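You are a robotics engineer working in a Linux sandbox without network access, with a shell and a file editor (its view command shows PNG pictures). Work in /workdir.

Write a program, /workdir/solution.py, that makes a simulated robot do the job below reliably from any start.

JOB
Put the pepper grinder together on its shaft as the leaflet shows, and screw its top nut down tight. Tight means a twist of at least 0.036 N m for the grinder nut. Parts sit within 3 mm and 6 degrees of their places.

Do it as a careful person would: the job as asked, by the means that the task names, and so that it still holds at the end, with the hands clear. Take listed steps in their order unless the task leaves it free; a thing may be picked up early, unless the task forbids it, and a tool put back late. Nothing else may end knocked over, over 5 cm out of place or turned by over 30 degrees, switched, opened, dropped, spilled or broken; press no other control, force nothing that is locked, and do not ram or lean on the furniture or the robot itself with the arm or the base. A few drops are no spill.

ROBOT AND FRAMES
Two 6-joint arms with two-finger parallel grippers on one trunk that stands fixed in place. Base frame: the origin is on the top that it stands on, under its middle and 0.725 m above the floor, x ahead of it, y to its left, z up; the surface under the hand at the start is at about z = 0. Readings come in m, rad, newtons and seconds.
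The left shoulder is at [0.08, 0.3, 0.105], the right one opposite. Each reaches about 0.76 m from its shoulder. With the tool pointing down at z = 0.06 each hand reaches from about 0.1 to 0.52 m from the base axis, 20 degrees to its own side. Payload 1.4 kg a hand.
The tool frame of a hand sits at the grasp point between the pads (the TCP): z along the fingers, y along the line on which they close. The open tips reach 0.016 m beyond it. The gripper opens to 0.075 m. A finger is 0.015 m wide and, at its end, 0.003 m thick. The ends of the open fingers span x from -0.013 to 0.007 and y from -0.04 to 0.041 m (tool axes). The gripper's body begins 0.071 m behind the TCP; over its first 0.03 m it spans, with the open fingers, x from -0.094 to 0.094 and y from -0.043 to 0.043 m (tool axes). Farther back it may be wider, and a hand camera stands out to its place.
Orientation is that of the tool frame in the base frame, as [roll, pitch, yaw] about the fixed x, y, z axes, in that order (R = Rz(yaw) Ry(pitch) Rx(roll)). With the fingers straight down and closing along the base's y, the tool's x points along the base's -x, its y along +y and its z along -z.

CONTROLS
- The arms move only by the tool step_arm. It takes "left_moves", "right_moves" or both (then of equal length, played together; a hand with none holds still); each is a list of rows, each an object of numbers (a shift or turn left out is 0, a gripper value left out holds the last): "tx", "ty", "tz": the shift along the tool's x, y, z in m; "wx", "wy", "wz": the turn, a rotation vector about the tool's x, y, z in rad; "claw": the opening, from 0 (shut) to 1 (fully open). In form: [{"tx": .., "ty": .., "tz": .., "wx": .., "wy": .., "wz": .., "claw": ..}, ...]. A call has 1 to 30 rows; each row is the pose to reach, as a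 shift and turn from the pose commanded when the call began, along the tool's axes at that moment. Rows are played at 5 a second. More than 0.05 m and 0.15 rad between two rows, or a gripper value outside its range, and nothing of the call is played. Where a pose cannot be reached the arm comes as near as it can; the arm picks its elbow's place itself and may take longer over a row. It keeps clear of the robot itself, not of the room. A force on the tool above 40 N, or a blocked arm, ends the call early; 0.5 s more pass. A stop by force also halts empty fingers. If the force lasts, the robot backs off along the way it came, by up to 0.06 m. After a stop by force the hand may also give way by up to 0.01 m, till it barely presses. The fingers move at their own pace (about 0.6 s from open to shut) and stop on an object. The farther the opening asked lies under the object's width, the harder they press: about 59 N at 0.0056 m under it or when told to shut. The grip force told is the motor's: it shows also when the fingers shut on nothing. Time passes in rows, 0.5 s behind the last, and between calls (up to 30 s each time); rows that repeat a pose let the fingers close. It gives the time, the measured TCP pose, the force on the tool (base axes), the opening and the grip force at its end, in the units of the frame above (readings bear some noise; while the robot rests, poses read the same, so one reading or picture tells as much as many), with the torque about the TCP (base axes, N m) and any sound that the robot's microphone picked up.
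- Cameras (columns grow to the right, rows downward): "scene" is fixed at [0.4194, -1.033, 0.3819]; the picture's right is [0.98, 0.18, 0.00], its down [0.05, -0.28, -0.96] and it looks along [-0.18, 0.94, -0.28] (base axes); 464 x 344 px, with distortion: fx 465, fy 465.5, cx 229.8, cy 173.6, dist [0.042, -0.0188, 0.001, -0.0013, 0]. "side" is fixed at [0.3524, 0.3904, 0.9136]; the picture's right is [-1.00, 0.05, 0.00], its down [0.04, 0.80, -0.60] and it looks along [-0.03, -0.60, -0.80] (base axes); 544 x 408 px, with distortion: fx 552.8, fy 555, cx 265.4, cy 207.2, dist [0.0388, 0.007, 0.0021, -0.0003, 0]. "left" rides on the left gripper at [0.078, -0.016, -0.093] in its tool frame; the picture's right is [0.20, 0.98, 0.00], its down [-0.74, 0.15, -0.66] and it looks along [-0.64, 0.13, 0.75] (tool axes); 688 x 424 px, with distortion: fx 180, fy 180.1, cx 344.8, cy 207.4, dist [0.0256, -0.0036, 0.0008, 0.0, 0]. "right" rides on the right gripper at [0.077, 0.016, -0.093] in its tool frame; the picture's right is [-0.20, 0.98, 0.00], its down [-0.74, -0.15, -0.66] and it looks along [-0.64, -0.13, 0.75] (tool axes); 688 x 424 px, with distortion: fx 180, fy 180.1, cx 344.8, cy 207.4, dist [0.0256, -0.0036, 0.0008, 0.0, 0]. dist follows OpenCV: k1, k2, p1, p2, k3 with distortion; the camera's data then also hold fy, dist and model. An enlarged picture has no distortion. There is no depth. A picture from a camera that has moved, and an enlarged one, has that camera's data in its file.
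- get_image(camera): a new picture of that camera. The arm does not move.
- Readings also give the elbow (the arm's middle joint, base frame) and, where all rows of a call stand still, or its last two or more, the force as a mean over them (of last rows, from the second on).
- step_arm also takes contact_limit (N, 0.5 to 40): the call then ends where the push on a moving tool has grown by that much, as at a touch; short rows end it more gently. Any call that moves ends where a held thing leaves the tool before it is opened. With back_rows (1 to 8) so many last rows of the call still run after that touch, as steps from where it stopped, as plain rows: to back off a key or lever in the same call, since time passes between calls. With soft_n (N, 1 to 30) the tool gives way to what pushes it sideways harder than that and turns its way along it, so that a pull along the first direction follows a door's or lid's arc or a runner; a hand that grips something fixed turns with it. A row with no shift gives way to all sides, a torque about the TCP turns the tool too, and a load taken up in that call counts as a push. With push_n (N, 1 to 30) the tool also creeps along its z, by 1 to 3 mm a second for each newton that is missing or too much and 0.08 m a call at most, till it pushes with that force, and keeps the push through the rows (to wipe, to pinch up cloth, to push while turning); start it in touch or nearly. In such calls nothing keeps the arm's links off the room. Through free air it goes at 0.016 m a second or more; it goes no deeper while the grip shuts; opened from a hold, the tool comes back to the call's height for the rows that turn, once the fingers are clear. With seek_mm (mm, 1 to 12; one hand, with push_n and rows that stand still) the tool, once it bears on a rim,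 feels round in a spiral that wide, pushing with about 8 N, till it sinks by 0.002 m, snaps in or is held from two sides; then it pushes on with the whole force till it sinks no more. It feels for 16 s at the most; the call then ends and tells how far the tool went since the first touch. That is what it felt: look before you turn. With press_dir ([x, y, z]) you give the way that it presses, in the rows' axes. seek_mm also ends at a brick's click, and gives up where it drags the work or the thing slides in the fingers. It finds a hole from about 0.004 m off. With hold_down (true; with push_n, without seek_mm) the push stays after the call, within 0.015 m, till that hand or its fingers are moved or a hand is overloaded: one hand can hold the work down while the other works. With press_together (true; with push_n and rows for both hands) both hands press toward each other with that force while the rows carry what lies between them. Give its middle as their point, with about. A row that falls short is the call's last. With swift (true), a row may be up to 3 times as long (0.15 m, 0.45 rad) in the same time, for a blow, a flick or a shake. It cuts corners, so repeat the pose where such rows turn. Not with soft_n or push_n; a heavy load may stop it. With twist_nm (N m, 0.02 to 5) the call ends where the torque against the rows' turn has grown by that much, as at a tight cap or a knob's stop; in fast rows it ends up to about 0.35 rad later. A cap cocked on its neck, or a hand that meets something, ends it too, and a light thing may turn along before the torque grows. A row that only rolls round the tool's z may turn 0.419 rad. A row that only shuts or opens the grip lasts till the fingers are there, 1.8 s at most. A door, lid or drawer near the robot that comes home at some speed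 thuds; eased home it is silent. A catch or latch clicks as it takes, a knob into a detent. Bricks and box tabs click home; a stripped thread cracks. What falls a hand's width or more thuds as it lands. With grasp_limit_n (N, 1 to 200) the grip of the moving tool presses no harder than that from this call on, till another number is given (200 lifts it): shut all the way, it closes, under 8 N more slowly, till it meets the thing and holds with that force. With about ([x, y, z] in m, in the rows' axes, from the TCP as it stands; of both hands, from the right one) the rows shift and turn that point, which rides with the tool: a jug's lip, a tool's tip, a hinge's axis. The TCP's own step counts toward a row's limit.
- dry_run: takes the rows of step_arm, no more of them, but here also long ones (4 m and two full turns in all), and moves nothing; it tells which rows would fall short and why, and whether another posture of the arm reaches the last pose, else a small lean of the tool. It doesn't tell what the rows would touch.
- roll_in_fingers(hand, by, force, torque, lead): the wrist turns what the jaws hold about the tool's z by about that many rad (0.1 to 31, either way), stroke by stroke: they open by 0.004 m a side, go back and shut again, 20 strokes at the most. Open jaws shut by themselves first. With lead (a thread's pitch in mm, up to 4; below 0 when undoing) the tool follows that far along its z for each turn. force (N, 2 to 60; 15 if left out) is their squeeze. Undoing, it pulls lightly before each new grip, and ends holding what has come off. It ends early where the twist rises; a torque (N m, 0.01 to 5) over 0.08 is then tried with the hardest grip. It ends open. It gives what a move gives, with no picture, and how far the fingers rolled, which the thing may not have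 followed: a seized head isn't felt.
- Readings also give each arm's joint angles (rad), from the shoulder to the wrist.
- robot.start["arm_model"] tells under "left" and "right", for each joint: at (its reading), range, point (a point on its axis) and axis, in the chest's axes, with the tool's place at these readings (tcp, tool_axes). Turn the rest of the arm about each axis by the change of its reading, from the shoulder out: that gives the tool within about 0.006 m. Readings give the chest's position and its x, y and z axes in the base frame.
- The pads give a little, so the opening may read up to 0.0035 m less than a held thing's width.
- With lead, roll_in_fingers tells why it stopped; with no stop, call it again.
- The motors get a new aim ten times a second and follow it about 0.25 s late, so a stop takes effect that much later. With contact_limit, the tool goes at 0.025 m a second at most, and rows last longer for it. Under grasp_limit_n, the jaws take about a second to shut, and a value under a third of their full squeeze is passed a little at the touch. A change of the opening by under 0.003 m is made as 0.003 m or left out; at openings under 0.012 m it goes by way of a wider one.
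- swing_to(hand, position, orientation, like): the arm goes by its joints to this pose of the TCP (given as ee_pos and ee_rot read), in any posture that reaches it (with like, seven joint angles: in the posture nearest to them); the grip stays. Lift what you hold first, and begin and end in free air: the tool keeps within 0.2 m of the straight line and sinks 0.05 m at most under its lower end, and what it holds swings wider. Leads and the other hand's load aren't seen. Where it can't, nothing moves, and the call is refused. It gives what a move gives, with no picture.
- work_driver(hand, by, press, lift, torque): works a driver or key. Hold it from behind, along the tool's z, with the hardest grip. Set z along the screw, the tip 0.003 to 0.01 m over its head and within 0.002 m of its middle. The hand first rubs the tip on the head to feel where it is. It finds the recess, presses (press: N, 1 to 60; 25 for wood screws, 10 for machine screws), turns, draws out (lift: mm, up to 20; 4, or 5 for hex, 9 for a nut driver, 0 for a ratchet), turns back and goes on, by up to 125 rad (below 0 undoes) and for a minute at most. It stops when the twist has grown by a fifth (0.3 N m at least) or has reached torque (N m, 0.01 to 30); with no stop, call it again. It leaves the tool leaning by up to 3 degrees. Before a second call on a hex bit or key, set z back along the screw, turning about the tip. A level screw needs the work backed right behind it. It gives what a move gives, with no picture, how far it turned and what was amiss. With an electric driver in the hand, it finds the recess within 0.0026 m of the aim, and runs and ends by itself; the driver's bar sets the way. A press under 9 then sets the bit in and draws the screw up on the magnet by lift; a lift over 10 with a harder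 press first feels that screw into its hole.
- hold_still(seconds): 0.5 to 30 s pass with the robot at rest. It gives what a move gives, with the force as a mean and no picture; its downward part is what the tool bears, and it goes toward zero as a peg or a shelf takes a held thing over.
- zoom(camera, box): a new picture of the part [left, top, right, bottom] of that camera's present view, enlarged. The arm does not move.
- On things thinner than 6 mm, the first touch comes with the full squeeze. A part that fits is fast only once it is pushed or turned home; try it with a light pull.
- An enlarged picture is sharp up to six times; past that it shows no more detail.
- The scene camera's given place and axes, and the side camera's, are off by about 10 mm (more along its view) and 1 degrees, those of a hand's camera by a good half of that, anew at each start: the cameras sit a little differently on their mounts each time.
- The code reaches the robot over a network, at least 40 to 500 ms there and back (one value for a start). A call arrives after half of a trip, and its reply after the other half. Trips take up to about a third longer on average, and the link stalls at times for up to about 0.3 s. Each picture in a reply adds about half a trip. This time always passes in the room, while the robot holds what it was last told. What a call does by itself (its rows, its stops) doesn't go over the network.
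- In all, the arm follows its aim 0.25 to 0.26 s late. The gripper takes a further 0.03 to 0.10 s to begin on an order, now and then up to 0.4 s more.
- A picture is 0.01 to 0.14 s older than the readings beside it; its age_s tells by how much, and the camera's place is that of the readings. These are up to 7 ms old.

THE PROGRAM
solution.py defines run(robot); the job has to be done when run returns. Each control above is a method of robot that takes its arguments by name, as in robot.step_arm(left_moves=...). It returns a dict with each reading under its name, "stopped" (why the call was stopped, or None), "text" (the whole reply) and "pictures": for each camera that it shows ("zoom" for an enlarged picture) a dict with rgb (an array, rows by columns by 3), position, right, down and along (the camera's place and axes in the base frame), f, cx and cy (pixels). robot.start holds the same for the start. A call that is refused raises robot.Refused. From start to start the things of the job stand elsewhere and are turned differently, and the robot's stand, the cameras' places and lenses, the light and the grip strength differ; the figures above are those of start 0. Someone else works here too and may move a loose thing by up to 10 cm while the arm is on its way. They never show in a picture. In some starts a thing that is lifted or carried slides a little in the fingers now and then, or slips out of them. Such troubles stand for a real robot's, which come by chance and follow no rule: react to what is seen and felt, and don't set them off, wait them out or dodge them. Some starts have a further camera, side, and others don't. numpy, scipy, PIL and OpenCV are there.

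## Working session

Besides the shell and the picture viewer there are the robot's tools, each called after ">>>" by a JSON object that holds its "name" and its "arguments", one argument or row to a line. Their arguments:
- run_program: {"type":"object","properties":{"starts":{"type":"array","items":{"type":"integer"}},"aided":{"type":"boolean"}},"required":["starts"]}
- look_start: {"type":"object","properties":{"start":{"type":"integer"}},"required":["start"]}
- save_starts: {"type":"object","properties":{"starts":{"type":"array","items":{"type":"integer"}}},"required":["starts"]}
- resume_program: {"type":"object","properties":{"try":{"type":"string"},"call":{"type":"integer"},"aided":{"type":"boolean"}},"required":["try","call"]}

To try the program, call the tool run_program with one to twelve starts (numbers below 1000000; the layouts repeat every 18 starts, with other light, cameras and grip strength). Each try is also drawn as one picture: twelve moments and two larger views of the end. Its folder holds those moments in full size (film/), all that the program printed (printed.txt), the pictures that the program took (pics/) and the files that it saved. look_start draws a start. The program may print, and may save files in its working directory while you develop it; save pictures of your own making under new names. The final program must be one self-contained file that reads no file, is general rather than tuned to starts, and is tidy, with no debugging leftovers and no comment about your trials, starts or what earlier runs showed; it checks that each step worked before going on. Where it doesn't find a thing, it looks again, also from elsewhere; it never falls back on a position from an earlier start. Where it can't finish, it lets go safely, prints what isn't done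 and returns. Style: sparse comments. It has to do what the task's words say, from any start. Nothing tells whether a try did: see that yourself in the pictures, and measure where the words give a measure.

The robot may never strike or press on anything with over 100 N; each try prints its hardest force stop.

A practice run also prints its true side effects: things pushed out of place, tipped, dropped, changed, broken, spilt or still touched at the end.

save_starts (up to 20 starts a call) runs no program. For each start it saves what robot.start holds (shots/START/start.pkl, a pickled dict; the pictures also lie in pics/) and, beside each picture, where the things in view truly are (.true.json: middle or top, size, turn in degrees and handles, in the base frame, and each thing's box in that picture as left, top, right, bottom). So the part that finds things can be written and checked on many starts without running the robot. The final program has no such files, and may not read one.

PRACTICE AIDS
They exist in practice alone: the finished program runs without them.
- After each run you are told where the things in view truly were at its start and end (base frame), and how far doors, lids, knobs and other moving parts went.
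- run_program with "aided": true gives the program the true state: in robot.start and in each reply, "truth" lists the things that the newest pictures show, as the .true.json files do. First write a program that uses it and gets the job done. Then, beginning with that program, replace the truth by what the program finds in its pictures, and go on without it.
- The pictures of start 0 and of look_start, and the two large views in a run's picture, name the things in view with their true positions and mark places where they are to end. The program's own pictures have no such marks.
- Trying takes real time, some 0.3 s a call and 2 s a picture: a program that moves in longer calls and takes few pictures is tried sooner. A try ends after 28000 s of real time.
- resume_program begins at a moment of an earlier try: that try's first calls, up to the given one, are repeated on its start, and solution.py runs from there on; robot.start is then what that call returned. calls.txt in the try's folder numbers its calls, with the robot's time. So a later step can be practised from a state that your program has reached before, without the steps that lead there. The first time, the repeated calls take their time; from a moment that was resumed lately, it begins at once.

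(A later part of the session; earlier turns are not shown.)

```bash
cd /workdir/dev/src && cat d_vision.py e_arm.py
```

```text
class Estimate:
    """A pose with the covariance of its offset."""

    def __init__(self, T, cov=None, shape=None):
        self.T, self.cov, self.shape = T, cov, shape

    @property
    def at(self):
        return self.T[:3, 3]

    @property
    def axis(self):
        return self.T[:3, 2]

    def copy(self, cov=None):
        return Estimate(self.T, self.cov if cov is None else cov, self.shape)


def camera_pose(picture):
    axes = np.array([picture["right"], picture["down"], picture["along"]]).T
    return pose(Rotation.from_matrix(axes).as_matrix(), picture["position"])


def sample(image, pixels):
    flat = pixels.reshape(-1, pixels.shape[-2], 2).astype(np.float32)
    values = cv2.remap(image, flat, None, cv2.INTER_LINEAR, borderMode=cv2.BORDER_REPLICATE)
    return values.reshape(pixels.shape[:-1] + image.shape[2:])


class View:
    """An undistorted picture, its camera and what may block its sight; riders are given in the camera's frame."""

    def __init__(self, picture, camera, blockers=(), riders=()):
        self.camera, self.blockers, self.riders = camera, list(blockers), list(riders)
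        self.f = np.array([picture["f"], picture.get("fy", picture["f"])], float)
        self.c = np.array([picture["cx"], picture["cy"]], float) - 0.5
        self.rgb = np.ascontiguousarray(picture["rgb"], np.uint8)
        self.size = np.array(self.rgb.shape[1::-1])
        self.bulge = 0.0
        if picture.get("dist") is not None:
            self.bulge = max(picture["dist"][0], 0)
            K = np.array([[self.f[0], 0, self.c[0]], [0, self.f[1], self.c[1]], [0, 0, 1]])
            maps = cv2.initUndistortRectifyMap(K, np.array(picture["dist"], float), None, K,
                                               tuple(self.size), cv2.CV_32FC1)
            self.rgb = cv2.remap(self.rgb, *maps, cv2.INTER_CUBIC, borderMode=cv2.BORDER_REPLICATE)
        root = np.sqrt(cv2.GaussianBlur(self.rgb.astype(np.float32), (0, 0), 0.8) / 255 + 0.02)
        light = root.mean(2, keepdims=True)
        self.tones = np.dstack([light, 2 * (root - light)])
        self.green = np.log(root[..., 1:2] / root[..., :1])

    def reduced(self, factor):
        rgb = cv2.resize(self.rgb, None, fx=factor, fy=factor, interpolation=cv2.INTER_AREA)
        (f, fy), (cx, cy) = self.f * factor, (self.c + 0.5) * factor
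        return View(dict(rgb=rgb, f=f, fy=fy, cx=cx, cy=cy), self.camera, self.blockers, self.riders)

    def project(self, points):
        local = apply(inv(self.camera.T), points)
        return self.c + self.f * local[..., :2] / np.maximum(local[..., 2:], 1e-3)

    def rays(self, pixels):
        flat = (np.asarray(pixels, float) - self.c) / self.f
        return unit(np.concatenate([flat, np.ones_like(flat[..., :1])], -1) @ self.camera.T[:3, :3].T)

    def shows(self, points, border=3):
        pixels = self.project(points) - self.c
        pixels = self.c + pixels * (1 + self.bulge * ((pixels / self.f) ** 2).sum(-1, keepdims=True))
        seen = ((pixels > border) & (pixels < self.size - 1 - border)).all(-1)
        return seen & ((points - self.camera.at) @ self.camera.axis > 0.02)

    def scale(self, point):
        """Pixels per metre at that point."""
        return self.f[0] / max((point - self.camera.at) @ self.camera.axis, 0.03)

    def unblocked(self, points, others):
        seen = self.shows(points)
        for other in [*others, *(Estimate(self.camera.T @ r.T, None, r.shape) for r in self.riders)]:
            back = inv(other.T)
            if seen.any():
                seen[seen] = ~other.shape.hides(apply(back, points[seen]), apply(back, self.camera.at))
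        return seen

    def outline(self, body, others=(), gap=4.0):
        """The visible edges of a body: points in space, their pixels and the normals there."""
        eye = apply(inv(body.T), self.camera.at)
        points, tangents, outward = body.shape.edges(eye, gap / self.scale(body.at))
        points, R = apply(body.T, points), body.T[:3, :3]
        seen = self.unblocked(points, [b for b in (*others, *self.blockers) if b is not body])
        points, tangents, outward = points[seen], tangents[seen] @ R.T, outward[seen] @ R.T
        pixels = self.project(points)
        normals = unit(self.project(points + 1e-4 * tangents) - pixels)[:, ::-1] * [1, -1]
        side = ((self.project(points + 1e-4 * outward) - pixels) * normals).sum(1)
        return points, pixels, normals * np.where(side < 0, -1, 1)[:, None]

    def slopes(self, points, normals):
        """How far each point's pixel goes along its normal as the point moves along the world's axes."""
        local = apply(inv(self.camera.T), points)
        slope = normals * self.f / local[:, 2:]
        return np.c_[slope, -(slope * local[:, :2]).sum(1) / local[:, 2]] @ self.camera.T[:3, :3].T

    @cached_property
    def edge_maps(self):
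        """For eight directions, how clear an edge lies near each pixel."""
        gx, gy = (cv2.Sobel(self.tones, cv2.CV_32F, k, 1 - k, scale=1 / 8) for k in (1, 0))
        xx, xy, yy = (cv2.GaussianBlur((a * b).sum(2), (0, 0), 0.7) for a, b in ((gx, gx), (gx, gy), (gy, gy)))
        turns = np.arange(8, dtype=np.float32) * np.pi / 8
        across = [np.sqrt(np.abs(xx * np.cos(a) ** 2 + xy * np.sin(2 * a) + yy * np.sin(a) ** 2)) for a in turns]
        net = [np.maximum(across[k] - 2 * across[k - 4] - 0.002, 0) for k in range(8)]
        near = [cv2.GaussianBlur(cv2.dilate(n / (n + 0.012), np.ones((3, 3))), (0, 0), 1.0) for n in net]
        return (255 * np.array(near)).astype(np.uint8)

    def clarity(self, pixels, normals):
        """How clear an edge with these normals lies near each pixel (0 to 1)."""
        bins = np.round(np.arctan2(normals[..., 1], normals[..., 0]) * 8 / np.pi).astype(int) % 8
        x, y = np.moveaxis(np.clip(np.round(pixels), 0, self.size - 1).astype(int), -1, 0)
        return self.edge_maps[bins, y, x] / np.float32(255)

    def matches(self, pixels, normals, reach):
        """How well an outline lies on edges after each shift within reach; no direction outweighs the others."""
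        maps = np.pad(self.edge_maps, ((0, 0), (reach, reach), (reach, reach)))
        bins = np.round(np.arctan2(normals[:, 1], normals[:, 0]) * 8 / np.pi).astype(int) % 8
        weights = np.float32(1 / np.maximum(np.bincount(bins, minlength=8), len(bins) / 6 + 1))[bins]
        score = np.zeros((2 * reach + 1,) * 2, np.float32)
        for k, weight, (x, y) in zip(bins, weights, np.round(pixels).astype(int)):
            score += weight * maps[k, y:y + 2 * reach + 1, x:x + 2 * reach + 1]
        return score / (255 * weights.sum() + 1e-6)

    def colours(self, points):
        """The logarithms of green over red, of green over blue and of green itself where these points show."""
        r, g, b = np.moveaxis(np.log(sample(cv2.blur(self.rgb, (2, 2)), self.project(points) + 0.5) + np.float32(5)), -1, 0)
        return np.stack([g - r, g - b, g], -1)

    def contrast(self, pixels, normals, reach, green):
        """How strongly an edge shows at each step along the normals; with green, only one that ends it."""
        steps = np.arange(-reach - 1.5, reach + 1.6, 0.5)
        line = pixels[:, None] + steps[:, None] * normals[:, None]
        aside = normals[:, None, ::-1] * [1.5, -1.5]
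        left, middle, right = (sample(self.green if green else self.tones, line + k * aside) for k in (-1, 0, 1))
        mean = (left + middle + right) / 3
        fall = (mean[:, :-4] - mean[:, 4:]) / 2
        across = fall[..., 0] if green else np.linalg.norm(fall, axis=2)
        along = np.linalg.norm(left - right, axis=2)[:, 2:-2] / 3
        return steps[2:-2], across, along

    def find_edges(self, pixels, normals, reach, green=False):
        """The shift to the likeliest edge along each normal, and how clear that edge is (0 to 1)."""
        steps, across, along = self.contrast(pixels, normals, reach, green)
        before, here, after = across[:, :-2], across[:, 1:-1], across[:, 2:]
        net = np.maximum(here - 1.5 * along[:, 1:-1] - 0.002, 0)
        clear = net / (net + 0.008) * ((here >= before) & (here > after))
        best = (clear * np.exp(-0.7 * (steps[1:-1] / reach) ** 2)).argmax(1)
        pick = (np.arange(len(best)), best)
        fine = (after - before)[pick] / np.maximum((2 * here - before - after)[pick], 1e-9) / 4
        return steps[1:-1][best] + np.clip(fine, -0.25, 0.25), clear[pick]


def search(view, body, others=()):
    """Shifts body and camera, within their covariances, till the outline lies best on the picture's edges."""
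    points, pixels, normals = view.outline(body, others)
    if len(points) < 8:
        return
    middle = points.mean(0)
    slope = view.slopes(np.tile(middle, (2, 1)), np.eye(2))
    free = [(e, sign * np.c_[slope, np.cross(middle - e.at, slope)])
            for e, sign in ((body, 1), (view.camera, -1)) if e.cov is not None]
    play = sum(J @ e.cov @ J.T for e, J in free) + 9 * np.eye(2)
    reach = int(min(3.5 * np.sqrt(play.diagonal().max()), 150))
    shifts = np.dstack(np.meshgrid(*[np.arange(-reach, reach + 1)] * 2))
    score = view.matches(pixels, normals, reach) - 0.008 * ((shifts @ np.linalg.inv(play)) * shifts).sum(2)
    best = shifts[np.unravel_index(score.argmax(), score.shape)]
    for e, J in free:
        e.T = nudged(e.T, e.cov @ J.T @ np.linalg.solve(play, best))


def fit(views, bodies, reaches=(6, 4, 3, 2, 2), others=()):
    """Moves cameras and bodies, each within its covariance, till the outlines lie on the edges."""
    free = [e for e in dict.fromkeys([v.camera for v in views] + list(bodies)) if e.cov is not None]
    slot = {e: slice(6 * k, 6 * k + 6) for k, e in enumerate(free)}
    origin = [e.T for e in free]
    prior = np.zeros((6 * len(free),) * 2)
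    for e in free:
        prior[slot[e], slot[e]] = np.linalg.inv(e.cov + spread([1e-5] * 6))
    information = prior
    for reach in reaches:
        rows, shifts, weights = [], [], []
        for view in views:
            for body in bodies:
                points, pixels, normals = view.outline(body, (*bodies, *others))
                if len(points) < 4:
                    continue
                shift, clear = view.find_edges(pixels, normals, reach, body.shape is BOARD)
                slope = view.slopes(points, normals)
                J = np.zeros((len(points), len(prior)))
                for e, sign in ((body, 1), (view.camera, -1)):
                    if e in slot:
                        J[:, slot[e]] = sign * np.c_[slope, np.cross(points - e.at, slope)]
                rows.append(J)
                shifts.append(shift)
                weights.append(clear ** 2 * min(1, 40 / len(points)) / 0.4 ** 2)
        if not rows:
            break
        J, shift, weight = np.vstack(rows), np.hstack(shifts), np.hstack(weights)
        pull = prior @ np.hstack([offset(T, e.T) for T, e in zip(origin, free)])
        step = np.zeros(len(prior))
        for width in np.geomspace(reach, max(reach / 5, 0.5), 5):
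            robust = weight / (1 + ((shift - J @ step) / width) ** 2) ** 2
            information = prior + (J.T * robust) @ J
            step = np.linalg.solve(information, pull + J.T @ (robust * shift))
        for e in free:
            e.T = nudged(e.T, step[slot[e]])
    cov = np.linalg.inv(information)
    for e in free:
        e.cov = cov[slot[e], slot[e]]


def follow(view, body, cov, others=()):
    """Finds a body near where it was, taking the camera's pose as given. Returns its support."""
    view = copy.copy(view)
    view.camera = Estimate(view.camera.T)
    body.cov = cov
    search(view, body, others)
    fit([view], [body], (6, 4, 3, 2, 2), others)
    return support(view, body, others)[0]


def support(view, body, others=()):
    """The share of a body's visible edges that the picture bears out, and their number."""
    points, pixels, normals = view.outline(body, others)
    if len(points) < 4:
        return 0.0, 0
    shift, clear = view.find_edges(pixels, normals, 2, body.shape is BOARD)
    return float((clear * np.exp(-(shift / 1.5) ** 4)).mean()), len(points)


SHOULDER = np.array([0.02, 0, 0.105])
UPPER_ARM = np.array([0, 0, 0.264])
FOREARM = np.array([-0.06, 0, 0.245])
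WRIST = np.array([0, 0, 0.074])
HAND = np.array([0.044, 0, 0.1663])
ROOT_BALLS, ARM_BALLS = 5, 14

# The arm's errors: its base, joint offsets, sag per N m, what changes with posture, the camera's mount.
BASE, ZERO, SAG, DRIFT, MOUNT = (slice(k, k + 6) for k in range(0, 30, 6))
DRIFT_SIGMA = np.array([0.2, 0.2, 0.2, 0.25, 0.25, 0.25]) * DEG


class Arm:
    """One arm: its kinematics, what is known of its errors, and its motions."""

    def __init__(self, robot, side):
        self.robot, self.side = robot, side
        start = robot.start
        model = start["arm_model"][side]
        self.foot = (np.array(model["point"][0]) + start["chest position"]) * [1, 1, 0]
        limits = np.array(model["range"])[[0, 1, 3, 4, 5, 6]]
        limits[0], limits[4] = np.abs(limits[0]).min() * np.array([-1, 1]), limits[4] - np.pi / 2
        self.low, self.high = limits.T
        self.errors = np.zeros(30)
        self.cov = spread([0.01, 0.01, 0.004], [DEG, DEG, 2 * DEG], [1.5 * DEG] * 6,
                          np.array([1e-3, 0.1, 0.2, 0.6, 0.6, 1e-3]) * DEG, DRIFT_SIGMA,
                          [0.004] * 3, [0.5 * DEG] * 3)
        self.q = None
        self.take(start)
        self.lens = start["pictures"][side]
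        self.mount = inv(self.reading) @ camera_pose(self.lens)
        self.load = None
        self.calibrated = False
        self.find_fingers(self.lens)

    def links(self, q):
        """The places of shoulder, elbow and wrist pitch, the wrist's frame and the tool's pose."""
        yaw = about(2, q[..., 0])
        pitches = [yaw @ about(1, q[..., 1:k].sum(-1)) for k in (2, 3, 4)]
        shoulder = self.foot + yaw @ SHOULDER
        elbow = shoulder + pitches[0] @ UPPER_ARM
        pitch = elbow + pitches[1] @ FOREARM
        wrist = pose(pitches[2], pitch + pitches[2] @ WRIST)
        R = pitches[2] @ about(0, q[..., 4]) @ about(2, q[..., 5])
        return shoulder, elbow, pitch, wrist, pose(R, wrist[..., :3, 3] + R @ HAND)

    def solve(self, T):
        """The joint angles for tool poses; a pose beyond reach gets an elbow angle out of range."""
        R = T[..., :3, :3]
        wrist = T[..., :3, 3] - R @ HAND - self.foot
        yaw = np.arctan2(wrist[..., 1], wrist[..., 0])
        M = about(2, -yaw) @ R
        pitch = np.arctan2(M[..., 0, 2], M[..., 2, 2]) % (2 * np.pi)
        out = np.hypot(wrist[..., 0], wrist[..., 1]) - WRIST[2] * np.sin(pitch) - SHOULDER[0]
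        up = wrist[..., 2] - WRIST[2] * np.cos(pitch) - SHOULDER[2]
        a, b = UPPER_ARM[2], np.linalg.norm(FOREARM)
        bend = np.arccos(np.clip((out ** 2 + up ** 2 - a * a - b * b) / (2 * a * b), -1, 1))
        shoulder = np.arctan2(out, up) - np.arctan2(b * np.sin(bend), a + b * np.cos(bend))
        elbow = bend + np.arctan2(-FOREARM[0], FOREARM[2])
        return np.stack([yaw, shoulder, elbow, pitch - shoulder - elbow,
                         -np.arcsin(np.clip(M[..., 1, 2], -1, 1)), np.arctan2(M[..., 1, 0], M[..., 1, 1])], -1)

    def slack(self, q):
        """How far the joints are from their ends and the arm from being stretched out."""
        return np.minimum(np.minimum(q - self.low, self.high - q).min(-1), q[..., 2] - 0.42)

    def bent(self, q, errors):
        shoulder, elbow, pitch, wrist, tool = self.links(q)
        hand = apply(tool, [-HAND[0], 0, -0.085])
        out = about(2, q[..., 0])[..., :, 0]
        weights = ((elbow, 12.0), (pitch, 8.0), (wrist[..., :3, 3], 5.0), (hand, 7.0))
        torque = np.zeros_like(q)
        for k, joint in enumerate((shoulder, elbow, pitch)):
            torque[..., k + 1] = sum(w * ((p - joint) * out).sum(-1) for p, w in weights[k:])
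        torque[..., 4] = 7.0 * (np.cross(hand - wrist[..., :3, 3], -UP) * wrist[..., :3, 0]).sum(-1)
        return errors[ZERO] + errors[DRIFT] + errors[SAG] * (torque - [0, 6, 5, 0, 0, 0])

    def stand(self, errors):
        return nudged(pose(p=self.foot), errors[BASE]) @ pose(p=-self.foot)

    def tool_at(self, q, errors=None):
        """The true pose of the tool at these joint readings."""
        errors = self.errors if errors is None else errors
        return self.stand(errors) @ self.links(q + self.bent(q, errors))[-1]

    def joints_for(self, T):
        """The joint readings at which the tool truly has this pose."""
        q = self.solve(inv(self.stand(self.errors)) @ T)
        return q - self.bent(q - self.bent(q, self.errors), self.errors)

    def eye(self, errors=None):
        """The true pose of the camera in the tool's frame."""
        return nudged(np.eye(4), (self.errors if errors is None else errors)[MOUNT]) @ self.mount

    def camera_at(self, q, errors=None):
        return self.tool_at(q, errors) @ self.eye(errors)

    @property
    def tool(self):
        return self.tool_at(self.q)

    @property
    def held(self):
        return Estimate(self.tool @ self.load.T, None, self.load.shape)

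    def sensitivity(self):
        here = self.camera_at(self.q)
        return np.array([offset(self.camera_at(self.q, self.errors + 1e-5 * d), here) for d in np.eye(30)]).T / 1e-5

    def camera(self):
        H = self.sensitivity()
        return Estimate(self.camera_at(self.q), H @ self.cov @ H.T + spread([0.15 * MM] * 3, [0.04 * DEG] * 3))

    def learn(self, seen):
        """Corrects the errors by a camera pose that was fitted, starting from self.camera()."""
        H, expected, eye = self.sensitivity(), self.camera(), self.eye()
        gain = self.cov @ H.T @ np.linalg.inv(expected.cov)
        for _ in range(2):
            self.errors = self.errors + gain @ (offset(seen.T, self.camera_at(self.q)))
        self.cov = self.cov - gain @ (expected.cov - seen.cov) @ gain.T
        if self.load:
            self.load.T = self.eye() @ inv(eye) @ self.load.T

    def find_fingers(self, picture):
        """Corrects the camera's mount by where its picture shows the open fingers."""
        view, k = View(picture, Estimate(self.eye())), slice(MOUNT.start, MOUNT.start + 3)
        fingers = Estimate(np.eye(4), spread([0.004] * 3, [1e-4] * 3), gripper_shape(self.width))
        search(view, fingers)
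        fit([view], [fingers], (4, 3, 2, 2, 2))
        if support(view, fingers)[0] > 0.5:
            gain = self.cov[:, k] @ np.linalg.inv(self.cov[k, k] + 4 * fingers.cov[:3, :3] + spread([0.3 * MM] * 3))
            self.errors = self.errors - gain @ fingers.at
            self.cov = self.cov - gain @ self.cov[k]

    def take(self, reply):
        """Takes over the readings of a reply."""
        turn = Rotation.from_euler("xyz", reply[self.side + "_ee_rot"]).as_matrix()
        self.reading = pose(turn, reply[self.side + "_ee_pos"])
        self.width = reply[self.side + "_width"]
        self.squeeze = reply[self.side + "_finger_force"]
        q = self.solve(self.reading)
        if self.q is not None:
            keep = np.ones(30)
            keep[DRIFT] = np.exp(-np.linalg.norm(q - self.q) / 1.5)
            self.errors = self.errors * keep
            self.cov = self.cov * np.outer(keep, keep)
            self.cov[DRIFT, DRIFT] += np.diag((1 - keep[DRIFT] ** 2) * DRIFT_SIGMA ** 2)
        self.q = q

    def balls(self, q, width, coarse=False):
        """Centres and radii of balls that cover the arm, the hand and the fingers, in this order."""
        shoulder, elbow, pitch, wrist, tool = self.links(q + self.bent(q, self.errors))
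        along = np.linspace(0, 1, 6)[:, None]
        centres = [self.foot + np.array([[0.35], [1]]) * (shoulder - self.foot)[..., None, :],
                   shoulder[..., None, :] + along[1:5] * (elbow - shoulder)[..., None, :],
                   elbow[..., None, :] + along * (pitch - elbow)[..., None, :] + 0.03 * np.sin(np.pi * along) * UP,
                   apply(wrist, [[-0.04, 0, 0], [-0.065, 0, 0]])]
        radii = [0.05, 0.05, 0.045, 0.045, 0.045, 0.055, 0.065, 0.06, 0.05, 0.045, 0.045, 0.045, 0.036, 0.036]
        eye = apply(self.eye(), [0, 0, -0.012])
        stalk = np.c_[eye + np.linspace(0.2, 0.8, 6)[:, None] * ([-HAND[0], 0, -0.115] - eye), np.full(6, 0.008)]
        if coarse:
            hand = np.r_[[(*eye, 0.02), (-0.044, 0, -0.085, 0.07), (-0.044, 0, -0.15, 0.035)], stalk[::2],
                         [(x, side * (width / 2 + 0.004), z, r) for side in (-1, 1) for x, z, r in
                          ((-0.002, 0.004, 0.015), (-0.016, -0.022, 0.026), (-0.06, -0.045, 0.035))]]
        else:
            fingers = [(FINGER_BALLS + [0, width / 2, 0, 0]) * [1, side, 1, 1] for side in (-1, 1)]
            hand = np.vstack([[(*eye, 0.017)], stalk, PALM_BALLS, *fingers])
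        centres = np.concatenate(centres + [apply(tool, hand[:, :3])], -2)
        return apply(self.stand(self.errors), centres), np.r_[radii, hand[:, 3]]

    def command(self, rows, **options):
        reply = self.robot.step_arm(**{self.side + "_moves": rows}, **options)
        self.take(reply)
        return reply["stopped"]

    def play(self, path, rest=0, claw=None, **options):
        """Runs through these joint readings, one row each. Returns why it stopped early, if it did."""
        poses = self.links(np.asarray(path))[-1]
        origin = self.reading
        while len(poses):
            steps = inv(origin) @ poses[:30 - rest]
            values = np.c_[steps[:, :3, 3], rotvec(steps[:, :3, :3])]
            count = int(np.argmax(np.r_[np.linalg.norm(values[:, 3:], axis=1) > 2.5, True]))
            rows = [dict(zip(("tx", "ty", "tz", "wx", "wy", "wz"), map(float, v))) for v in values[:count]]
            if claw is not None:
                rows[0]["claw"] = float(np.clip(claw / OPENING, 0, 1))
            origin, poses = poses[count - 1], poses[count:]
            stopped = self.command(rows + rows[-1:] * (0 if len(poses) else rest), **options)
            if stopped:
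                return stopped
        return None

    def swing(self, q, speed=0.035, **options):
        """Goes straight in joint space."""
        path = np.linspace(self.q, q, 40)
        poses = self.links(path)[-1]
        steps = inv(poses[:-1]) @ poses[1:]
        pace = np.maximum(np.linalg.norm(steps[:, :3, 3], axis=1) / speed,
                          np.linalg.norm(rotvec(steps[:, :3, :3]), axis=1) / 0.13).max()
        return self.play(np.linspace(self.q, q, int(pace * 39) + 2)[1:], **options)

    def line(self, T, speed=0.02, start=None):
        """Joint readings along the straight line to a true tool pose."""
        start = self.tool if start is None else start
        d = offset(T, start)
        count = int(max(np.linalg.norm(d[:3]) / speed, np.linalg.norm(d[3:]) / 0.1)) + 1
        return self.joints_for(np.array([nudged(start, d * (k + 1) / count) for k in range(count)]))

    def move(self, T, speed=0.02, **options):
        return self.play(self.line(T, speed), **options)

    def settle(self, T, within=0.5 * MM, tries=4):
        """Corrects the pose till the readings agree with it."""
        for _ in range(tries):
            d = offset(T, self.tool)
            if np.linalg.norm(d[:3]) < within and np.linalg.norm(d[3:]) < 0.7 * DEG:
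                break
            self.move(T, rest=1)

    def shift(self, d, speed=0.02):
        return self.move(shifted(self.tool, d), speed, rest=1)

    def set_claw(self, width, **options):
        return self.command([{"claw": float(np.clip(width / OPENING, 0, 1))}], **options)
```

```bash
cd /workdir/dev/src && cat f_space.py g0_board.py g1_find.py
```

```text
POST = Balls(np.array([(0, 0, 0.02), (-0.005, 0, 0.07)] + [(-0.2 * z, 0, z) for z in np.arange(0.12, 0.7, 0.04)]),
             np.array([0.06, 0.05] + [0.035] * 15))
ARM_BASE = Hull(box((-0.05, 0.05), (-0.112, 0.112), (-0.001, 0.006)) + box((-0.05, 0.05), (-0.05, 0.05), (0.12,)))


class Space:
    """What one arm has to keep clear of: bodies, each with the room it is given, a floor and two sides."""

    def __init__(self, arm, bodies, floor, sides, width, load):
        self.arm, self.bodies, self.floor, self.sides = arm, bodies, floor, sides
        self.width, self.load = width, load

    def gaps(self, q, snug=1.0):
        """For each posture, the gap to each thing; those to the floor and to bodies without room count snug times."""
        q = np.atleast_2d(q)
        if len(q) > 300:
            return np.vstack([self.gaps(q[k:k + 300], snug) for k in range(0, len(q), 300)])
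        centres, radii = self.arm.balls(q, self.width)
        if self.load is not None:
            inside = np.linspace(-1, 1, 3) * max(self.load.shape.height / 2 - self.load.shape.radius / 2, 0)
            held = apply(self.arm.tool_at(q) @ self.load.T, inside[:, None] * UP)
            centres, radii = np.concatenate([centres, held], 1), np.r_[radii, [1.15 * self.load.shape.radius] * 3]
        own = np.linalg.norm(centres[:, :ROOT_BALLS, None] - centres[:, None, ARM_BALLS::4], axis=3)
        gaps = [((centres[..., 2] - radii)[:, ROOT_BALLS + 1:].min(1) - self.floor) * snug,
                (np.minimum(centres[..., 1] - self.sides[0], self.sides[1] - centres[..., 1]) - radii).min(1),
                (own - radii[:ROOT_BALLS, None] - radii[ARM_BALLS::4]).min((1, 2)) - 0.02]
        for body, room in self.bodies:
            gap = (body.shape.distance(apply(inv(body.T), centres[:, 2:])) - radii[2:]).min(1)
            gaps.append(gap - room if room else gap * snug)
        return np.array(gaps).T

    def clearance(self, q, snug=1.0):
        return self.gaps(q, snug).min(1)

    def open_between(self, a, b, margin):
        """Whether the joint-space line is clear; near its ends it may be as tight as they are."""
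        count = int(np.abs(b - a).max() / 0.03) + 3
        gaps = self.gaps(np.linspace(a, b, count))
        run = np.linspace(0, np.abs(b - a).max(), count)[:, None] * 0.05
        return bool((gaps >= np.minimum(np.minimum(gaps[0] + run, gaps[-1] + run[::-1]) - 1.5 * MM, margin)).all())

    def above(self, q):
        """The posture raised at the shoulder till it clears the floor, if nothing is in the way."""
        raised = q - np.outer(np.arange(14) * 0.05, np.eye(6)[1])
        over = raised[(self.gaps(raised)[:, 0] > 0.01) & (self.arm.slack(raised) > 0.03)]
        return over[0] if len(over) and self.open_between(q, over[0], 0.005) else q

    def route(self, goal, margin):
        """Joint-space corners from the arm's posture to the goal, or None."""
        if self.arm.slack(goal) < 0 or self.gaps(goal)[0, 1:].min() < -2 * MM:
            return None
        start, end = self.above(self.arm.q), self.above(goal)
        middle = self.connect(start, end, margin)
        if middle is None:
            return None
        corners = [self.arm.q, start, *middle, goal]
        return [b for a, b in zip(corners, corners[1:]) if np.abs(b - a).max() > 1e-6]

    def connect(self, start, goal, margin):
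        if self.open_between(start, goal, margin):
            return [goal]
        random = np.random.default_rng(0)
        low = np.minimum(start, goal) - [0.7, 1.0, 0.8, 0.7, 0.4, 0.6]
        high = np.maximum(start, goal) + [0.7, 0.2, 0.6, 0.3, 0.4, 0.6]
        near = [q + random.normal(0, 0.2, (60, 6)) - [0, 0.2, 0, 0, 0, 0] for q in (start, goal)]
        lifted = [q - [0, up, 0, 0, 0, 0] for q in (start, goal) for up in (0.15, 0.3, 0.5)]
        stops = np.vstack(near + lifted + [random.uniform(low, high, (160, 6))])
        stops = stops[self.arm.slack(stops) > 0.03]
        stops = np.vstack([start, goal, stops[self.clearance(stops) > margin]])
        length = np.linalg.norm((stops[:, None] - stops) * [1, 1, 1, 0.7, 0.6, 0.4], axis=2) + 0.15
        checked = set()
        for _ in range(400):
            cost, before = csgraph.dijkstra(length, indices=1, return_predecessors=True)
            if not np.isfinite(cost[0]):
                break
            corners = [0]
            while corners[-1] != 1:
                corners.append(before[corners[-1]])
            for leg in zip(corners, corners[1:]):
                if leg not in checked and not self.open_between(*stops[list(leg)], margin):
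                    length[leg] = length[leg[::-1]] = 0
                    break
                checked.add(leg)
            else:
                return list(stops[corners[1:]])
        return None


def grid(xs, ys, z=0.0):
    return np.dstack([*np.meshgrid(xs, ys), np.full((len(ys), len(xs)), z)])


def is_green(colours):
    return (colours[..., 0] > 0) & (colours[..., 0] + colours[..., 1] > 0.2) & (colours[..., 2] > 3.6)


def is_wood(colours):
    return (colours[..., 0] < -0.08) & (colours[..., 1] > 0.2)


def is_paper(colours):
    return (np.abs(colours[..., :2]).sum(-1) < 0.2) & (colours[..., 2] > 4.6)


def find_board(views):
    """The board, from the green that these views show; their cameras are corrected with it."""
    cell = 0.005
    points = grid(np.arange(-0.1, 1.0, cell), np.arange(-0.75, 0.75, cell), BOARD_TOP)
    votes = np.zeros(points.shape[:2], np.float32)
    for view in views:
        colours = view.colours(points)
        seen = view.unblocked(points.reshape(-1, 3), view.blockers).reshape(votes.shape)
        votes += seen * (1.1 * is_green(colours) - 0.9 * is_wood(colours) - 0.1)
    span = np.arange(-66, 67) * cell
    best = (-np.inf, None)
    for turn in np.arange(-90, 90, 2) * DEG:
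        outside = (np.abs(grid(span, span) @ about(2, turn))[..., :2] - BOARD_HALF).max(2)
        kernel = np.where(outside < 0, 1, -0.5 * (outside < 0.05)).astype(np.float32)
        score = cv2.filter2D(np.clip(votes, -1.5, 1.5), -1, kernel, borderType=cv2.BORDER_CONSTANT)
        if score.max() > best[0]:
            best = (score.max(), pose(about(2, turn), points.reshape(-1, 3)[score.argmax()] * [1, 1, 0]))
    board = Estimate(best[1], spread(0.015, 0.015, 0, 0, 0, 3 * DEG), BOARD)
    fit(views, [board], (30, 24, 18, 14, 10, 7, 5, 3, 2, 2))
    return Estimate(board.T, None, BOARD)


def find_leaflet(views, board):
    """The leaflet, which stands by one of the board's sides and faces it."""
    steps = np.array(box(np.arange(-0.12, 0.121, 0.005), np.arange(0.01, 0.071, 0.005), np.arange(-6, 7) * DEG))
    moves = pose(about(2, steps[:, 2]), steps * [1, 1, 0])
    sheet = np.array([(x, 0.146 * up, 0.265 * up) for x in np.linspace(-0.2, 0.2, 9) for up in np.linspace(0.1, 0.9, 5)])
    best = (-np.inf, None)
    for k in range(4):
        side = board.T @ pose(about(2, k * np.pi / 2)) @ pose(p=[0, BOARD_HALF[1 - k % 2], 0])
        guess, score = Estimate(side @ pose(p=[0, 0.04, 0]), None, SHEET), np.zeros(len(moves))
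        for view in views:
            points, _, normals = view.outline(guess, gap=8)
            if len(points):
                moved = apply(side @ moves @ inv(guess.T), points)
                score += view.clarity(view.project(moved), normals).sum(1) / max(len(points), 40)
            moved = apply(side @ moves, sheet)
            seen = view.unblocked(apply(guess.T, sheet), view.blockers)
            colours = view.colours(moved)
            score += (seen * (1.0 * is_paper(colours) - is_wood(colours) - is_green(colours))).mean(1)
        if score.max() > best[0]:
            best = (score.max(), side @ moves[score.argmax()])
    return Estimate(best[1], spread(0.01, 0.01, 0, 0, 0, 2 * DEG), SHEET)


# Colours (see View.colours) relative to the board's, and how much they vary.
TINTS = dict(
    board=((0, 0, 0), (0.04, 0.05, 0.17)), table=((-0.43, 0.3, -0.2), (0.045, 0.14, 0.2)),
    cone=((-0.15, -0.2, 0.32), (0.04, 0.05, 0.14)), ring=((-0.13, -0.15, -1.7), (0.1, 0.2, 0.4)),
    barrel=((-0.64, 0.6, -1.1), (0.08, 0.25, 0.25)), guide=((-0.69, 0.9, -0.14), (0.07, 0.35, 0.14)),
    collar=((-0.31, 1.3, -0.44), (0.06, 0.4, 0.2)), head=((-0.6, 0.25, -0.9), (0.09, 0.2, 0.2)),
    nut=((-0.17, -0.17, -0.1), (0.05, 0.08, 0.25)), foot=((-0.17, -0.19, -0.05), (0.04, 0.05, 0.2)))


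def ground_level(board, points):
    return BOARD_TOP * (np.abs(apply(inv(board.T), points)[..., :2]) < BOARD_HALF).all(-1)


def board_colour(view, board):
    points = apply(board.T, grid(np.arange(-10, 11) * 0.02, np.arange(-7, 8) * 0.02, BOARD_TOP)).reshape(-1, 3)
    colours = view.colours(points)[view.unblocked(points, view.blockers)]
    colours = colours[is_green(colours)]
    return np.median(colours, 0) if len(colours) > 8 else np.array([0.14, 0.26, 5.05])


def likeness(view, board, name, points):
    """How likely the colour at each point is that of this part, and not that of the board or the table."""
    colours = view.colours(points) - board_colour(view, board)
    odds = [(1 + (((colours - usual) / vary) ** 2).sum(-1) / 6) ** -4.5 for usual, vary in
            (TINTS[name], TINTS["board"], TINTS["table"])]
    return odds[0] / (sum(odds) + 0.02)


def spots(views, board, name, known):
    """The places where these views show a patch of the part's colour and size, and how clearly; the best first."""
    cell, shape = 0.003, DISC if name == "foot" else SHAPES[name]
    points = apply(board.T, grid(np.arange(-170, 170) * cell, np.arange(-150, 150) * cell))
    height = min(shape.radius, shape.height / 2)
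    points[..., 2] = ground_level(board, points) + height
    total, weights = np.zeros(points.shape[:2]), np.full(points.shape[:2], 0.05)
    for view in views:
        sight = view.camera.at - points
        behind = (points - sight * height / sight[..., 2:] * (name == "cone"))[::2, ::2]
        seen = view.unblocked(behind.reshape(-1, 3), [*view.blockers, *known]).reshape(behind.shape[:2])
        weight = np.kron(seen, np.ones((2, 2))) * sight[..., 2] / np.linalg.norm(sight, axis=2) ** 3 / 11
        total += weight * likeness(view, board, name, points)
        weights += weight
    size = 0.7 * shape.radius / cell
    inner, outer = (ndimage.gaussian_filter(total / weights, k * size) for k in (0.7, 2))
    blobs = inner - outer
    peaks = (blobs == ndimage.maximum_filter(blobs, 11)) & (blobs > 0.04)
    order = np.argsort(-blobs[peaks])
    return points[peaks][order], blobs[peaks][order]


def directions(count):
    """Directions spread evenly over the sphere."""
    z = 1 - (2 * np.arange(count) + 1) / count
    turn = np.arange(count) * np.pi * (3 - 5 ** 0.5)
    return np.c_[np.sqrt(1 - z * z)[:, None] * np.c_[np.cos(turn), np.sin(turn)], z]


RESTS = np.array([UP, -UP] + [heading(a) for a in np.arange(24) * 15 * DEG])
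ALIKE_ENDS = ("ring", "collar")


def depth_of(shape, axis):
    """How far a part with this axis reaches below its middle."""
    return (shape.profile @ [np.hypot(axis[0], axis[1]), -axis[2]]).max()


def rest_of(board, part):
    """The pose near this one in which the part stands or lies flat, or None."""
    for axis in (UP, -UP, heading(np.arctan2(part.axis[1], part.axis[0]))):
        for level in (BOARD_TOP, 0):
            height = level + depth_of(part.shape, axis)
            if angle(axis, part.axis) < 9 * DEG and abs(part.at[2] - height) < 0.0045:
                return pose(level_frame(axis), [*part.at[:2], height])
    return None


def recognise(views, board, name, point, others):
    """The part near this point, in the pose that these close views bear out best, and how well they do."""
    shape, cameras = SHAPES[name], [view.camera for view in views]
    small = [view.reduced(min(1, 28 / (shape.bound * view.scale(point)))) for view in views]
    level, doubt = ground_level(board, point), 0.006 + 0.3 * shape.bound
    steps = [np.arange(-reach, reach, shape.bound / 12) for reach in (2.5 * doubt, 2.5 * doubt, BOARD_TOP)]
    shifts = np.stack(np.meshgrid(*steps), -1).reshape(-1, 3)
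    moves = [np.round(view.project(point + shifts) - view.project(point)).astype(int) for view in small]
    odds = np.float32(-0.008 * ((shifts / [doubt, doubt, 0.006]) ** 2).sum(1))
    guesses = []
    for k, axis in enumerate(np.r_[RESTS, directions(200)]):
        if axis[2] < -1e-6 and name in ALIKE_ENDS:
            continue
        part = Estimate(pose(level_frame(axis), [*point[:2], level + depth_of(shape, axis)]), None, shape)
        score = odds + 0.03 * (k < len(RESTS)) + (k == 0)
        for view, move in zip(small, moves):
            reach = np.abs(move).max()
            matches = cv2.dilate(view.matches(*view.outline(part, others, 2.5)[1:], reach), np.ones((3, 3)))
            score += matches[move[:, 1] + reach, move[:, 0] + reach] / len(views)
        guesses.append((score.max(), shifted(part.T, shifts[score.argmax()])))
    tried, rated = [], []
    for _, T in sorted(guesses, key=lambda guess: -guess[0]):
        if len(rated) < 8 and all(angle(T[:3, 2], axis) > 20 * DEG for axis in tried):
            tried.append(T[:3, 2])
            part = Estimate(T, None, shape)
            for these, reaches in ((small, (3, 2, 2)), (views, (6, 4, 3, 2, 2))):
                part.cov = spread(0.004, 0.004, 0.004, [6 * DEG] * 3)
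                for view, camera in zip(these, cameras):
                    view.camera = camera.copy(spread([MM] * 3, [0] * 3))
                fit(these, [part], reaches, others)
            shares, counts = np.array([support(view, part, others) for view in views]).T
            rated.append((shares @ counts / (counts.sum() + 5) - 0.04 * (rest_of(board, part) is None), part))
    for view, camera in zip(views, cameras):
        view.camera = camera
    return max(rated, key=lambda pair: pair[0])[::-1]
```

```bash
cd /workdir/dev/src && cat g_scene.py
```

```text
LOOK_ALIKE = dict(head="barrel", barrel="head", cone="nut", nut="cone")


def hand_poses(headings, leans):
    """Turns of the tool with its fingers leaning forward from straight down and closing level."""
    return about(2, headings) @ about(1, np.pi - leans)


def around(body, extra):
    """The corners of a box round a body."""
    r, h = body.shape.radius + extra, body.shape.height / 2 + extra
    return apply(body.T, box((-r, r), (-r, r), (-h, h)))


class Scene:
    """What is known of the things on the table, and the looking that keeps it true."""

    def __init__(self, robot):
        self.robot = robot
        self.random = np.random.default_rng(0)
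        self.arms = [Arm(robot, side) for side in ("right", "left")]
        self.board = self.leaflet = self.foot = None
        self.loose, self.last_seen = {}, {}
        self.stack = {}  # the poses of the parts on the shaft, in the foot's frame
        self.views = []

    def begin(self):
        """Finds board and leaflet in the first pictures, then looks over the table."""
        bodies = [self.body_of(arm) for arm in self.arms] + [Estimate(np.eye(4), None, POST)]
        views = [self.view(arm, arm.camera(), arm.lens) for arm in self.arms]
        views += [View(picture, Estimate(camera_pose(picture), spread([0.015] * 3, [DEG] * 3)), bodies)
                  for name, picture in self.robot.start["pictures"].items() if name not in ("right", "left")]
        self.board = find_board(views)
        first = [view for view in views if support(view, self.board)[0] > 0.4]
        if not first:
            raise Trouble("the board is not in sight")
        for arm, view in zip(self.arms, views):
            if view in first:
                arm.learn(view.camera)
        self.leaflet = find_leaflet(first, self.board)
        self.survey(self.area(0.07), 6)
        self.leaflet.T = find_leaflet(first + self.views, self.board).T

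    # --- where things are

    def mounted(self):
        if self.foot is None:
            return {}
        return {name: Estimate(self.foot.T @ T, None, SHAPES[name]) for name, T in self.stack.items()}

    def standing(self, without=None):
        things = {**self.loose, **self.mounted(), "foot": self.foot}
        return [thing for name, thing in things.items() if thing is not None and name != without]

    def missing(self):
        known = [*self.loose, *self.stack] + ["foot"] * (self.foot is not None)
        return [name for name in ("foot", "guide", "head", "barrel", "ring", "cone", "collar", "nut")
                if name not in known and SHAPES[name] not in [arm.load.shape for arm in self.arms if arm.load]]

    def forget(self, name, place):
        """Notes that a part is no longer where it was."""
        self.last_seen[name], self.views = place, []
        self.loose.pop(name, None)
        self.stack.pop(name, None)
        if name == "foot":
            self.foot = None

    def body_of(self, arm):
        return Estimate(np.eye(4), None, Balls(*arm.balls(arm.q, arm.width, coarse=True)))

    def other(self, arm):
        return self.arms[arm is self.arms[0]]

    def post(self, arm):
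        return Estimate(pose(p=arm.errors[:3]), None, POST)

    def disc(self):
        return Estimate(self.foot.T @ pose(p=[0, 0, (DISC.height - SHAFT.height) / 2]), None, DISC)

    def assembly(self, T, cov):
        return Estimate(T, cov, Union([SHAPES["foot"]] + [Placed(SHAPES[name], P) for name, P in self.stack.items()]))

    def seat(self, name, lift=0.0):
        """The pose of a part at its place, or so much above it."""
        return self.foot.T @ pose(p=[0, 0, SEAT[name] + lift + (SHAPES[name].height - SHAFT.height) / 2])

    def area(self, beyond):
        """Points on the table, up to so far beyond the board."""
        xs, ys = (np.arange(-reach, reach + 1e-6, 0.03) for reach in BOARD_HALF + beyond)
        points = apply(self.board.T, grid(xs, ys, 0.02).reshape(-1, 3))
        return points[LEAFLET.distance(apply(inv(self.leaflet.T), points)) > 0.005]

    # --- getting about

    def space(self, arm, width=None, load=None, without=None, floor=0.0):
        doubt = (0,) if self.arms[0].calibrated else (-0.06, 0.06)
        bodies = [(Estimate(self.leaflet.T @ pose(p=[x, 0, 0]), None, LEAFLET), 0.004) for x in doubt]
        bodies += [(self.board, 0), (self.post(arm), 0.015), (self.body_of(self.other(arm)), 0.03)]
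        bodies += [(part, 0.003) for name, part in self.loose.items() if name != without]
        bodies += [(part, 0) for name, part in self.mounted().items() if name != without]
        if self.foot is not None:
            bodies += [(self.disc(), 0), (Estimate(self.foot.T, None, SHAFT), 0)]
        ys = apply(self.board.T, BOARD.corners)[:, 1]
        sides = min(-0.46, ys.min() - 0.17), max(0.46, ys.max() + 0.12)
        return Space(arm, bodies, floor, sides, arm.width if width is None else width, load)

    def way(self):
        """The space for free moves: above whatever may stand on the table unnoticed."""
        return self.space(self.arm, load=self.arm.load, floor=0.15 if self.foot is None else 0.09)

    def drive(self, corners):
        arm = self.arm
        for corner in corners:
            if arm.swing(corner, rest=int(corner is corners[-1])):
                raise Trouble("the arm was stopped on its way")
            if np.abs(offset(arm.tool, arm.tool_at(corner)) / ([0.02] * 3 + [0.12] * 3)).max() > 1:
                raise Trouble("the arm fell short on its way")

    def go_to_any(self, postures, margin=0.025):
        """Takes the working arm to the first of these postures that there is a way to."""
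        for room in (margin, margin / 2):
            for q in postures[:4]:
                corners = self.way().route(q, room)
                if corners is not None:
                    self.drive(corners)
                    return True
        return False

    def travel(self, T):
        if not self.go_to_any([self.arm.joints_for(T)]):
            raise Trouble("there is no clear way for the arm")

    def park(self):
        """Folds the working arm up over its base."""
        arm = self.arm
        q = self.random.uniform([-1.2, -0.3, 1.2, 0.9, 0, 0], [1.2, 0.3, 2.0, 1.45, 0, 0], (300, 6))
        room = np.minimum(self.way().clearance(q), 0.05)
        away = np.linalg.norm((arm.tool_at(q)[:, :3, 3] - self.board.at) * [1, 1, 0.5], axis=1)
        if not self.go_to_any(q[np.argsort(-10 * room - away)]):
            raise Trouble("no place to put the arm away")

    def use(self, arm):
        if arm is not self.arm:
            self.park()
            self.arm = arm
        if not arm.calibrated:
            self.survey(self.area(0.0), 5)

    # --- looking

    def picture(self, points=None):
        """A new view of the working hand's camera: the whole picture, or enlarged round these points."""
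        arm, camera = self.arm, self.arm.camera()
        if points is None:
            return self.view(arm, camera, self.robot.get_image(camera=arm.side)["pictures"][arm.side])
        local, lens = apply(inv(camera.T), points), arm.lens
        flat = local[:, :2] / np.maximum(local[:, 2:], 0.02)
        bulge = 1 + lens["dist"][0] * (flat ** 2).sum(1, keepdims=True)
        pixels = [lens["cx"], lens["cy"]] + lens["f"] * flat * bulge
        size = np.array(lens["rgb"].shape[1::-1])
        half = size * np.clip((np.ptp(pixels, axis=0) / size).max(), 1 / 6, 0.9) / 2
        middle = np.clip((pixels.min(0) + pixels.max(0)) / 2, half, size - half)
        frame = [int(round(x)) for x in np.r_[middle - half, middle + half]]
        return self.view(arm, camera, self.robot.zoom(camera=arm.side, box=frame)["pictures"]["zoom"])

    def view(self, arm, camera, picture):
        blockers = [self.body_of(self.other(arm)), self.post(arm)] + [self.leaflet] * (self.leaflet is not None)
        riders = [Estimate(inv(arm.eye()), None, gripper_shape(arm.width, 0.0006))]
        if arm.load:
            riders.append(Estimate(inv(arm.eye()) @ arm.load.T, None, arm.load.shape))
        return View(picture, camera, blockers, riders)

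    def look(self):
        """Takes a whole picture and corrects the working arm by the board's edges in it."""
        view = self.picture()
        doubt = view.f[0] * np.sqrt(view.camera.cov.diagonal()[3:].max())
        fit([view], [self.board], [r for r in (30, 20, 12, 8) if r < 6 * doubt + 4] + [5, 3, 2, 2], self.standing())
        if support(view, self.board, self.standing())[0] > 0.4:
            self.arm.learn(view.camera)
        else:
            view.camera = self.arm.camera()
        return view

    def see_load(self, view):
        """Measures how the held part sits in the fingers, where it may have slid or swung."""
        arm, rider = self.arm, view.riders.pop()
        tries, pinch = [], view.camera.T @ inv(arm.eye()) @ pose(p=PINCH)
        for doubt, swing in ((1, 0), (1, 6), (1, -6), (3, 0), (3, 14), (3, -14), (3, 30), (3, -30)):
            held = Estimate(pinch @ pose(about(1, swing * DEG)) @ pose(p=-PINCH) @ arm.load.T, None, arm.load.shape)
            tries.append((follow(view, held, doubt ** 2 * spread([1.5 * MM] * 3, [3 * DEG] * 3), self.standing()), held))
            if tries[-1][0] > 0.6:
                break
        share, held = max(tries, key=lambda pair: pair[0])
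        if share < 0.35:
            raise Trouble("the part is not to be seen between the fingers")
        rider.T = inv(view.camera.T) @ held.T
        arm.load.T = arm.eye() @ rider.T
        view.riders.append(rider)

    def see_foot(self, *more):
        """Fits foot and camera to a picture of the disc and to more from the same posture. False if it is gone."""
        views, tries = [self.picture(around(self.disc(), 0.008)), *more], []
        others, loose = self.standing("foot"), list(self.loose.values())
        self.arm.cov[BASE, BASE] += spread([0.3 * MM, 0.3 * MM, MM], [0.05 * DEG] * 3)
        for doubt in (0.0007, 0.006):
            camera, cov = self.arm.camera(), self.foot.cov + spread(doubt, doubt, [0] * 4)
            whole, prior = self.assembly(self.foot.T, cov), camera.cov
            for view in views:
                view.camera = camera
            search(views[0], whole, loose)
            fit(views[:1], [whole], (6, 4), loose)
            foot, camera.cov = Estimate(whole.T, cov, self.foot.shape), prior
            others = loose + [Estimate(foot.T @ T, None, SHAPES[name]) for name, T in self.stack.items()]
            fit(views, [foot], (8, 6, 4, 3, 2, 2), others)
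            shares, counts = np.array([support(view, foot, others) for view in views]).T
            tries.append((shares @ counts / (counts.sum() + 5), foot, camera))
            if tries[-1][0] > 0.55:
                break
        share, foot, camera = max(tries, key=lambda found: found[0])
        if share > 0.35:
            self.foot = foot
            self.arm.learn(camera)
        return share > 0.35

    def viewpoints(self, aims, ranges, margin, count):
        """Clear postures from which the camera looks at one of the aims from within these ranges."""
        arm, draw, aims = self.arm, self.random.uniform, self.random.choice(np.atleast_2d(aims), count)
        out = np.arctan2(aims[:, 1] - arm.foot[1], aims[:, 0] - arm.foot[0])
        R = hand_poses(out + draw(-1.5, 1.5, count), draw(-0.3, 0.9, count))
        sight = unit(np.c_[draw(-0.4, 0, count), draw(-0.3, 0.3, count), np.ones(count)])
        local = arm.eye()[:3, 3] + sight * draw(*ranges, count)[:, None]
        q = arm.joints_for(pose(R, aims - (R @ local[..., None])[..., 0]))
        q = q[arm.slack(q) > 0.12]
        return q[self.way().clearance(q) > margin] if len(q) else q

    def sights(self, q, points):
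        """How well each point would show from each posture: about 1 from 0.3 m straight above."""
        tools = self.arm.tool_at(q)
        eyes = apply(tools, self.arm.eye()[:3, 3])[:, None]
        x, y, z = np.moveaxis((points - eyes) @ tools[:, :3, :3], -1, 0)
        seen = (x > -0.65 * z) & (x < 0.1 * z) & (np.abs(y) < 1.1 * z)
        walls = [Estimate(self.leaflet.T, None, LEAFLET), self.body_of(self.other(self.arm))]
        tall = [Estimate(part.T, None, Balls(np.outer([-0.4, 0, 0.4], UP) * part.shape.height, part.shape.radius + 0.003))
                for part in self.standing("foot")]
        for body in walls + tall:
            seen &= ~body.shape.hides(apply(inv(body.T), points), apply(inv(body.T), eyes))
        distance = np.linalg.norm(points - eyes, axis=2)
        return seen * np.minimum(0.3 / distance, 1.2) ** 2 * (eyes - points)[..., 2] / distance

    def survey(self, area, count):
        """Looks over these points of the table from several sides."""
        unseen, been, self.views = np.ones(len(area)), [self.arm.q], self.views[-6:]
        for _ in range(count):
            q = self.viewpoints(area[unseen > np.median(unseen) - 1e-9], (0.22, 0.42), 0.035, 1000)[:120]
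            if not len(q):
                continue
            novelty = np.min([np.linalg.norm(q - b, axis=1) for b in been], 0)
            if self.go_to_any(q[np.argsort(-(self.sights(q, area) * unseen).sum(1) * np.minimum(novelty, 1.0))], 0.03):
                been.append(self.arm.q)
                self.views.append(self.look())
                unseen *= np.exp(-1.5 * self.sights(self.arm.q[None], area)[0])
        self.arm.calibrated |= count > 0

    def approach(self, point, size, eyes=(), slope=0.72):
        """Goes where the camera sees this point closely, and from another side than these eyes did."""
        q = self.viewpoints(point, (0.16, 0.45), 0.027, 2000)
        if not len(q):
            return False
        rays = self.arm.camera_at(q)[:, :3, 3] - point
        score = np.minimum(0.2 / np.linalg.norm(rays, axis=1), 1) * np.exp(-((unit(rays)[:, 2] - slope) / 0.3) ** 2)
        score *= (self.sights(q, point + size * directions(8) * [0.8, 0.8, 0.2]) > 0).mean(1) ** 3 + 1e-3
        for eye in eyes:
            score *= np.minimum(np.arccos(unit(rays) @ unit(eye - point)), 0.8)
        return self.go_to_any(q[np.argsort(-score)])

    def close_views(self, name, point):
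        """Enlarged views from two sides of what has the part's colour near this point."""
        views, size = [], (DISC if name == "foot" else SHAPES[name]).bound
        while len(views) < 2 and self.approach(point, size, [view.camera.at for view in views]):
            whole = self.look()
            places = self.spots([whole], name)
            if not views and not (np.linalg.norm((places - point)[:, :2], axis=1) < 0.02 + size).any():
                break
            views.append(self.picture(point + (0.025 + size) * directions(30) + [0, 0, 0.02 * (name == "foot")]))
        return views

    def spots(self, views, name):
        known = [Estimate(self.leaflet.T, None, LEAFLET), *self.standing()]
        known += [Estimate(pose(p=arm.foot + arm.errors[:3]), None, ARM_BASE) for arm in self.arms]
        return spots(views, self.board, "barrel" if name == "foot" and "barrel" in self.stack else name, known)[0]

    def inspect(self, name, point):
        """Looks closely at a point, and notes the part, or the one like it, if it is there."""
        views = self.close_views(name, point)
        if len(views) < 2:
            return
        if name == "foot":
            tries = []
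            for first in views:
                foot = self.assembly(pose(p=[*point[:2], BOARD_TOP + SHAFT.height / 2]), None)
                follow(first, foot, spread(0.012, 0.012, [0] * 4), self.standing())
                tries.append((min(follow(view, foot, spread(0.003, 0.003, [0] * 4), self.standing()) for view in views), foot))
            share, foot = max(tries, key=lambda pair: pair[0])
            if share > 0.35:
                self.foot = Estimate(foot.T, spread(0.002, 0.002, [0] * 4), SHAPES[name])
            return
        others = [self.board, *self.standing()]
        found = {n: recognise(views, self.board, n, point, others) for n in (name, LOOK_ALIKE.get(name))
                 if n in self.missing()}
        name = max(found, key=lambda n: found[n][1])
        part, share = found[name]
        if share > 0.42 and LEAFLET.distance(apply(inv(self.leaflet.T), part.at)) > 0.003:
            if name in ALIKE_ENDS and part.axis[2] < 0:
                part.T = part.T @ pose(about(0, np.pi))
            rest = rest_of(self.board, part)
            part.T = pose(level_frame(part.axis), part.at) if rest is None else rest
            self.loose[name] = part

    def find(self, name, thorough):
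        """Looks for a part in the views at hand, then round its last place, then ever farther and with both hands."""
        wide = self.area(0.22)
        near = wide[np.linalg.norm(wide - self.last_seen.get(name, wide[0] + 9), axis=1) < 0.14]
        rounds = [(self.arm, near, 0), (self.arm, near, 2), (self.arm, self.area(0.08), 5)]
        if thorough:
            rounds += [(self.arm, wide, 8)] + [(self.other(self.arm), wide, 6)] * (self.arm.load is None)
        tried = []
        for arm, area, count in rounds:
            if count and not len(area):
                continue
            self.use(arm)
            self.survey(area, count)
            places = self.spots(self.views, name)[:6]
            fresh = [p for p in places if sum(np.linalg.norm(p - old) < 0.012 for old in tried) < 1 + (count > 5)]
            for point in fresh[:4]:
                tried.append(point)
                self.inspect(name, point)
                if name not in self.missing():
                    return
        raise Trouble(f"the {name} was not found")
```

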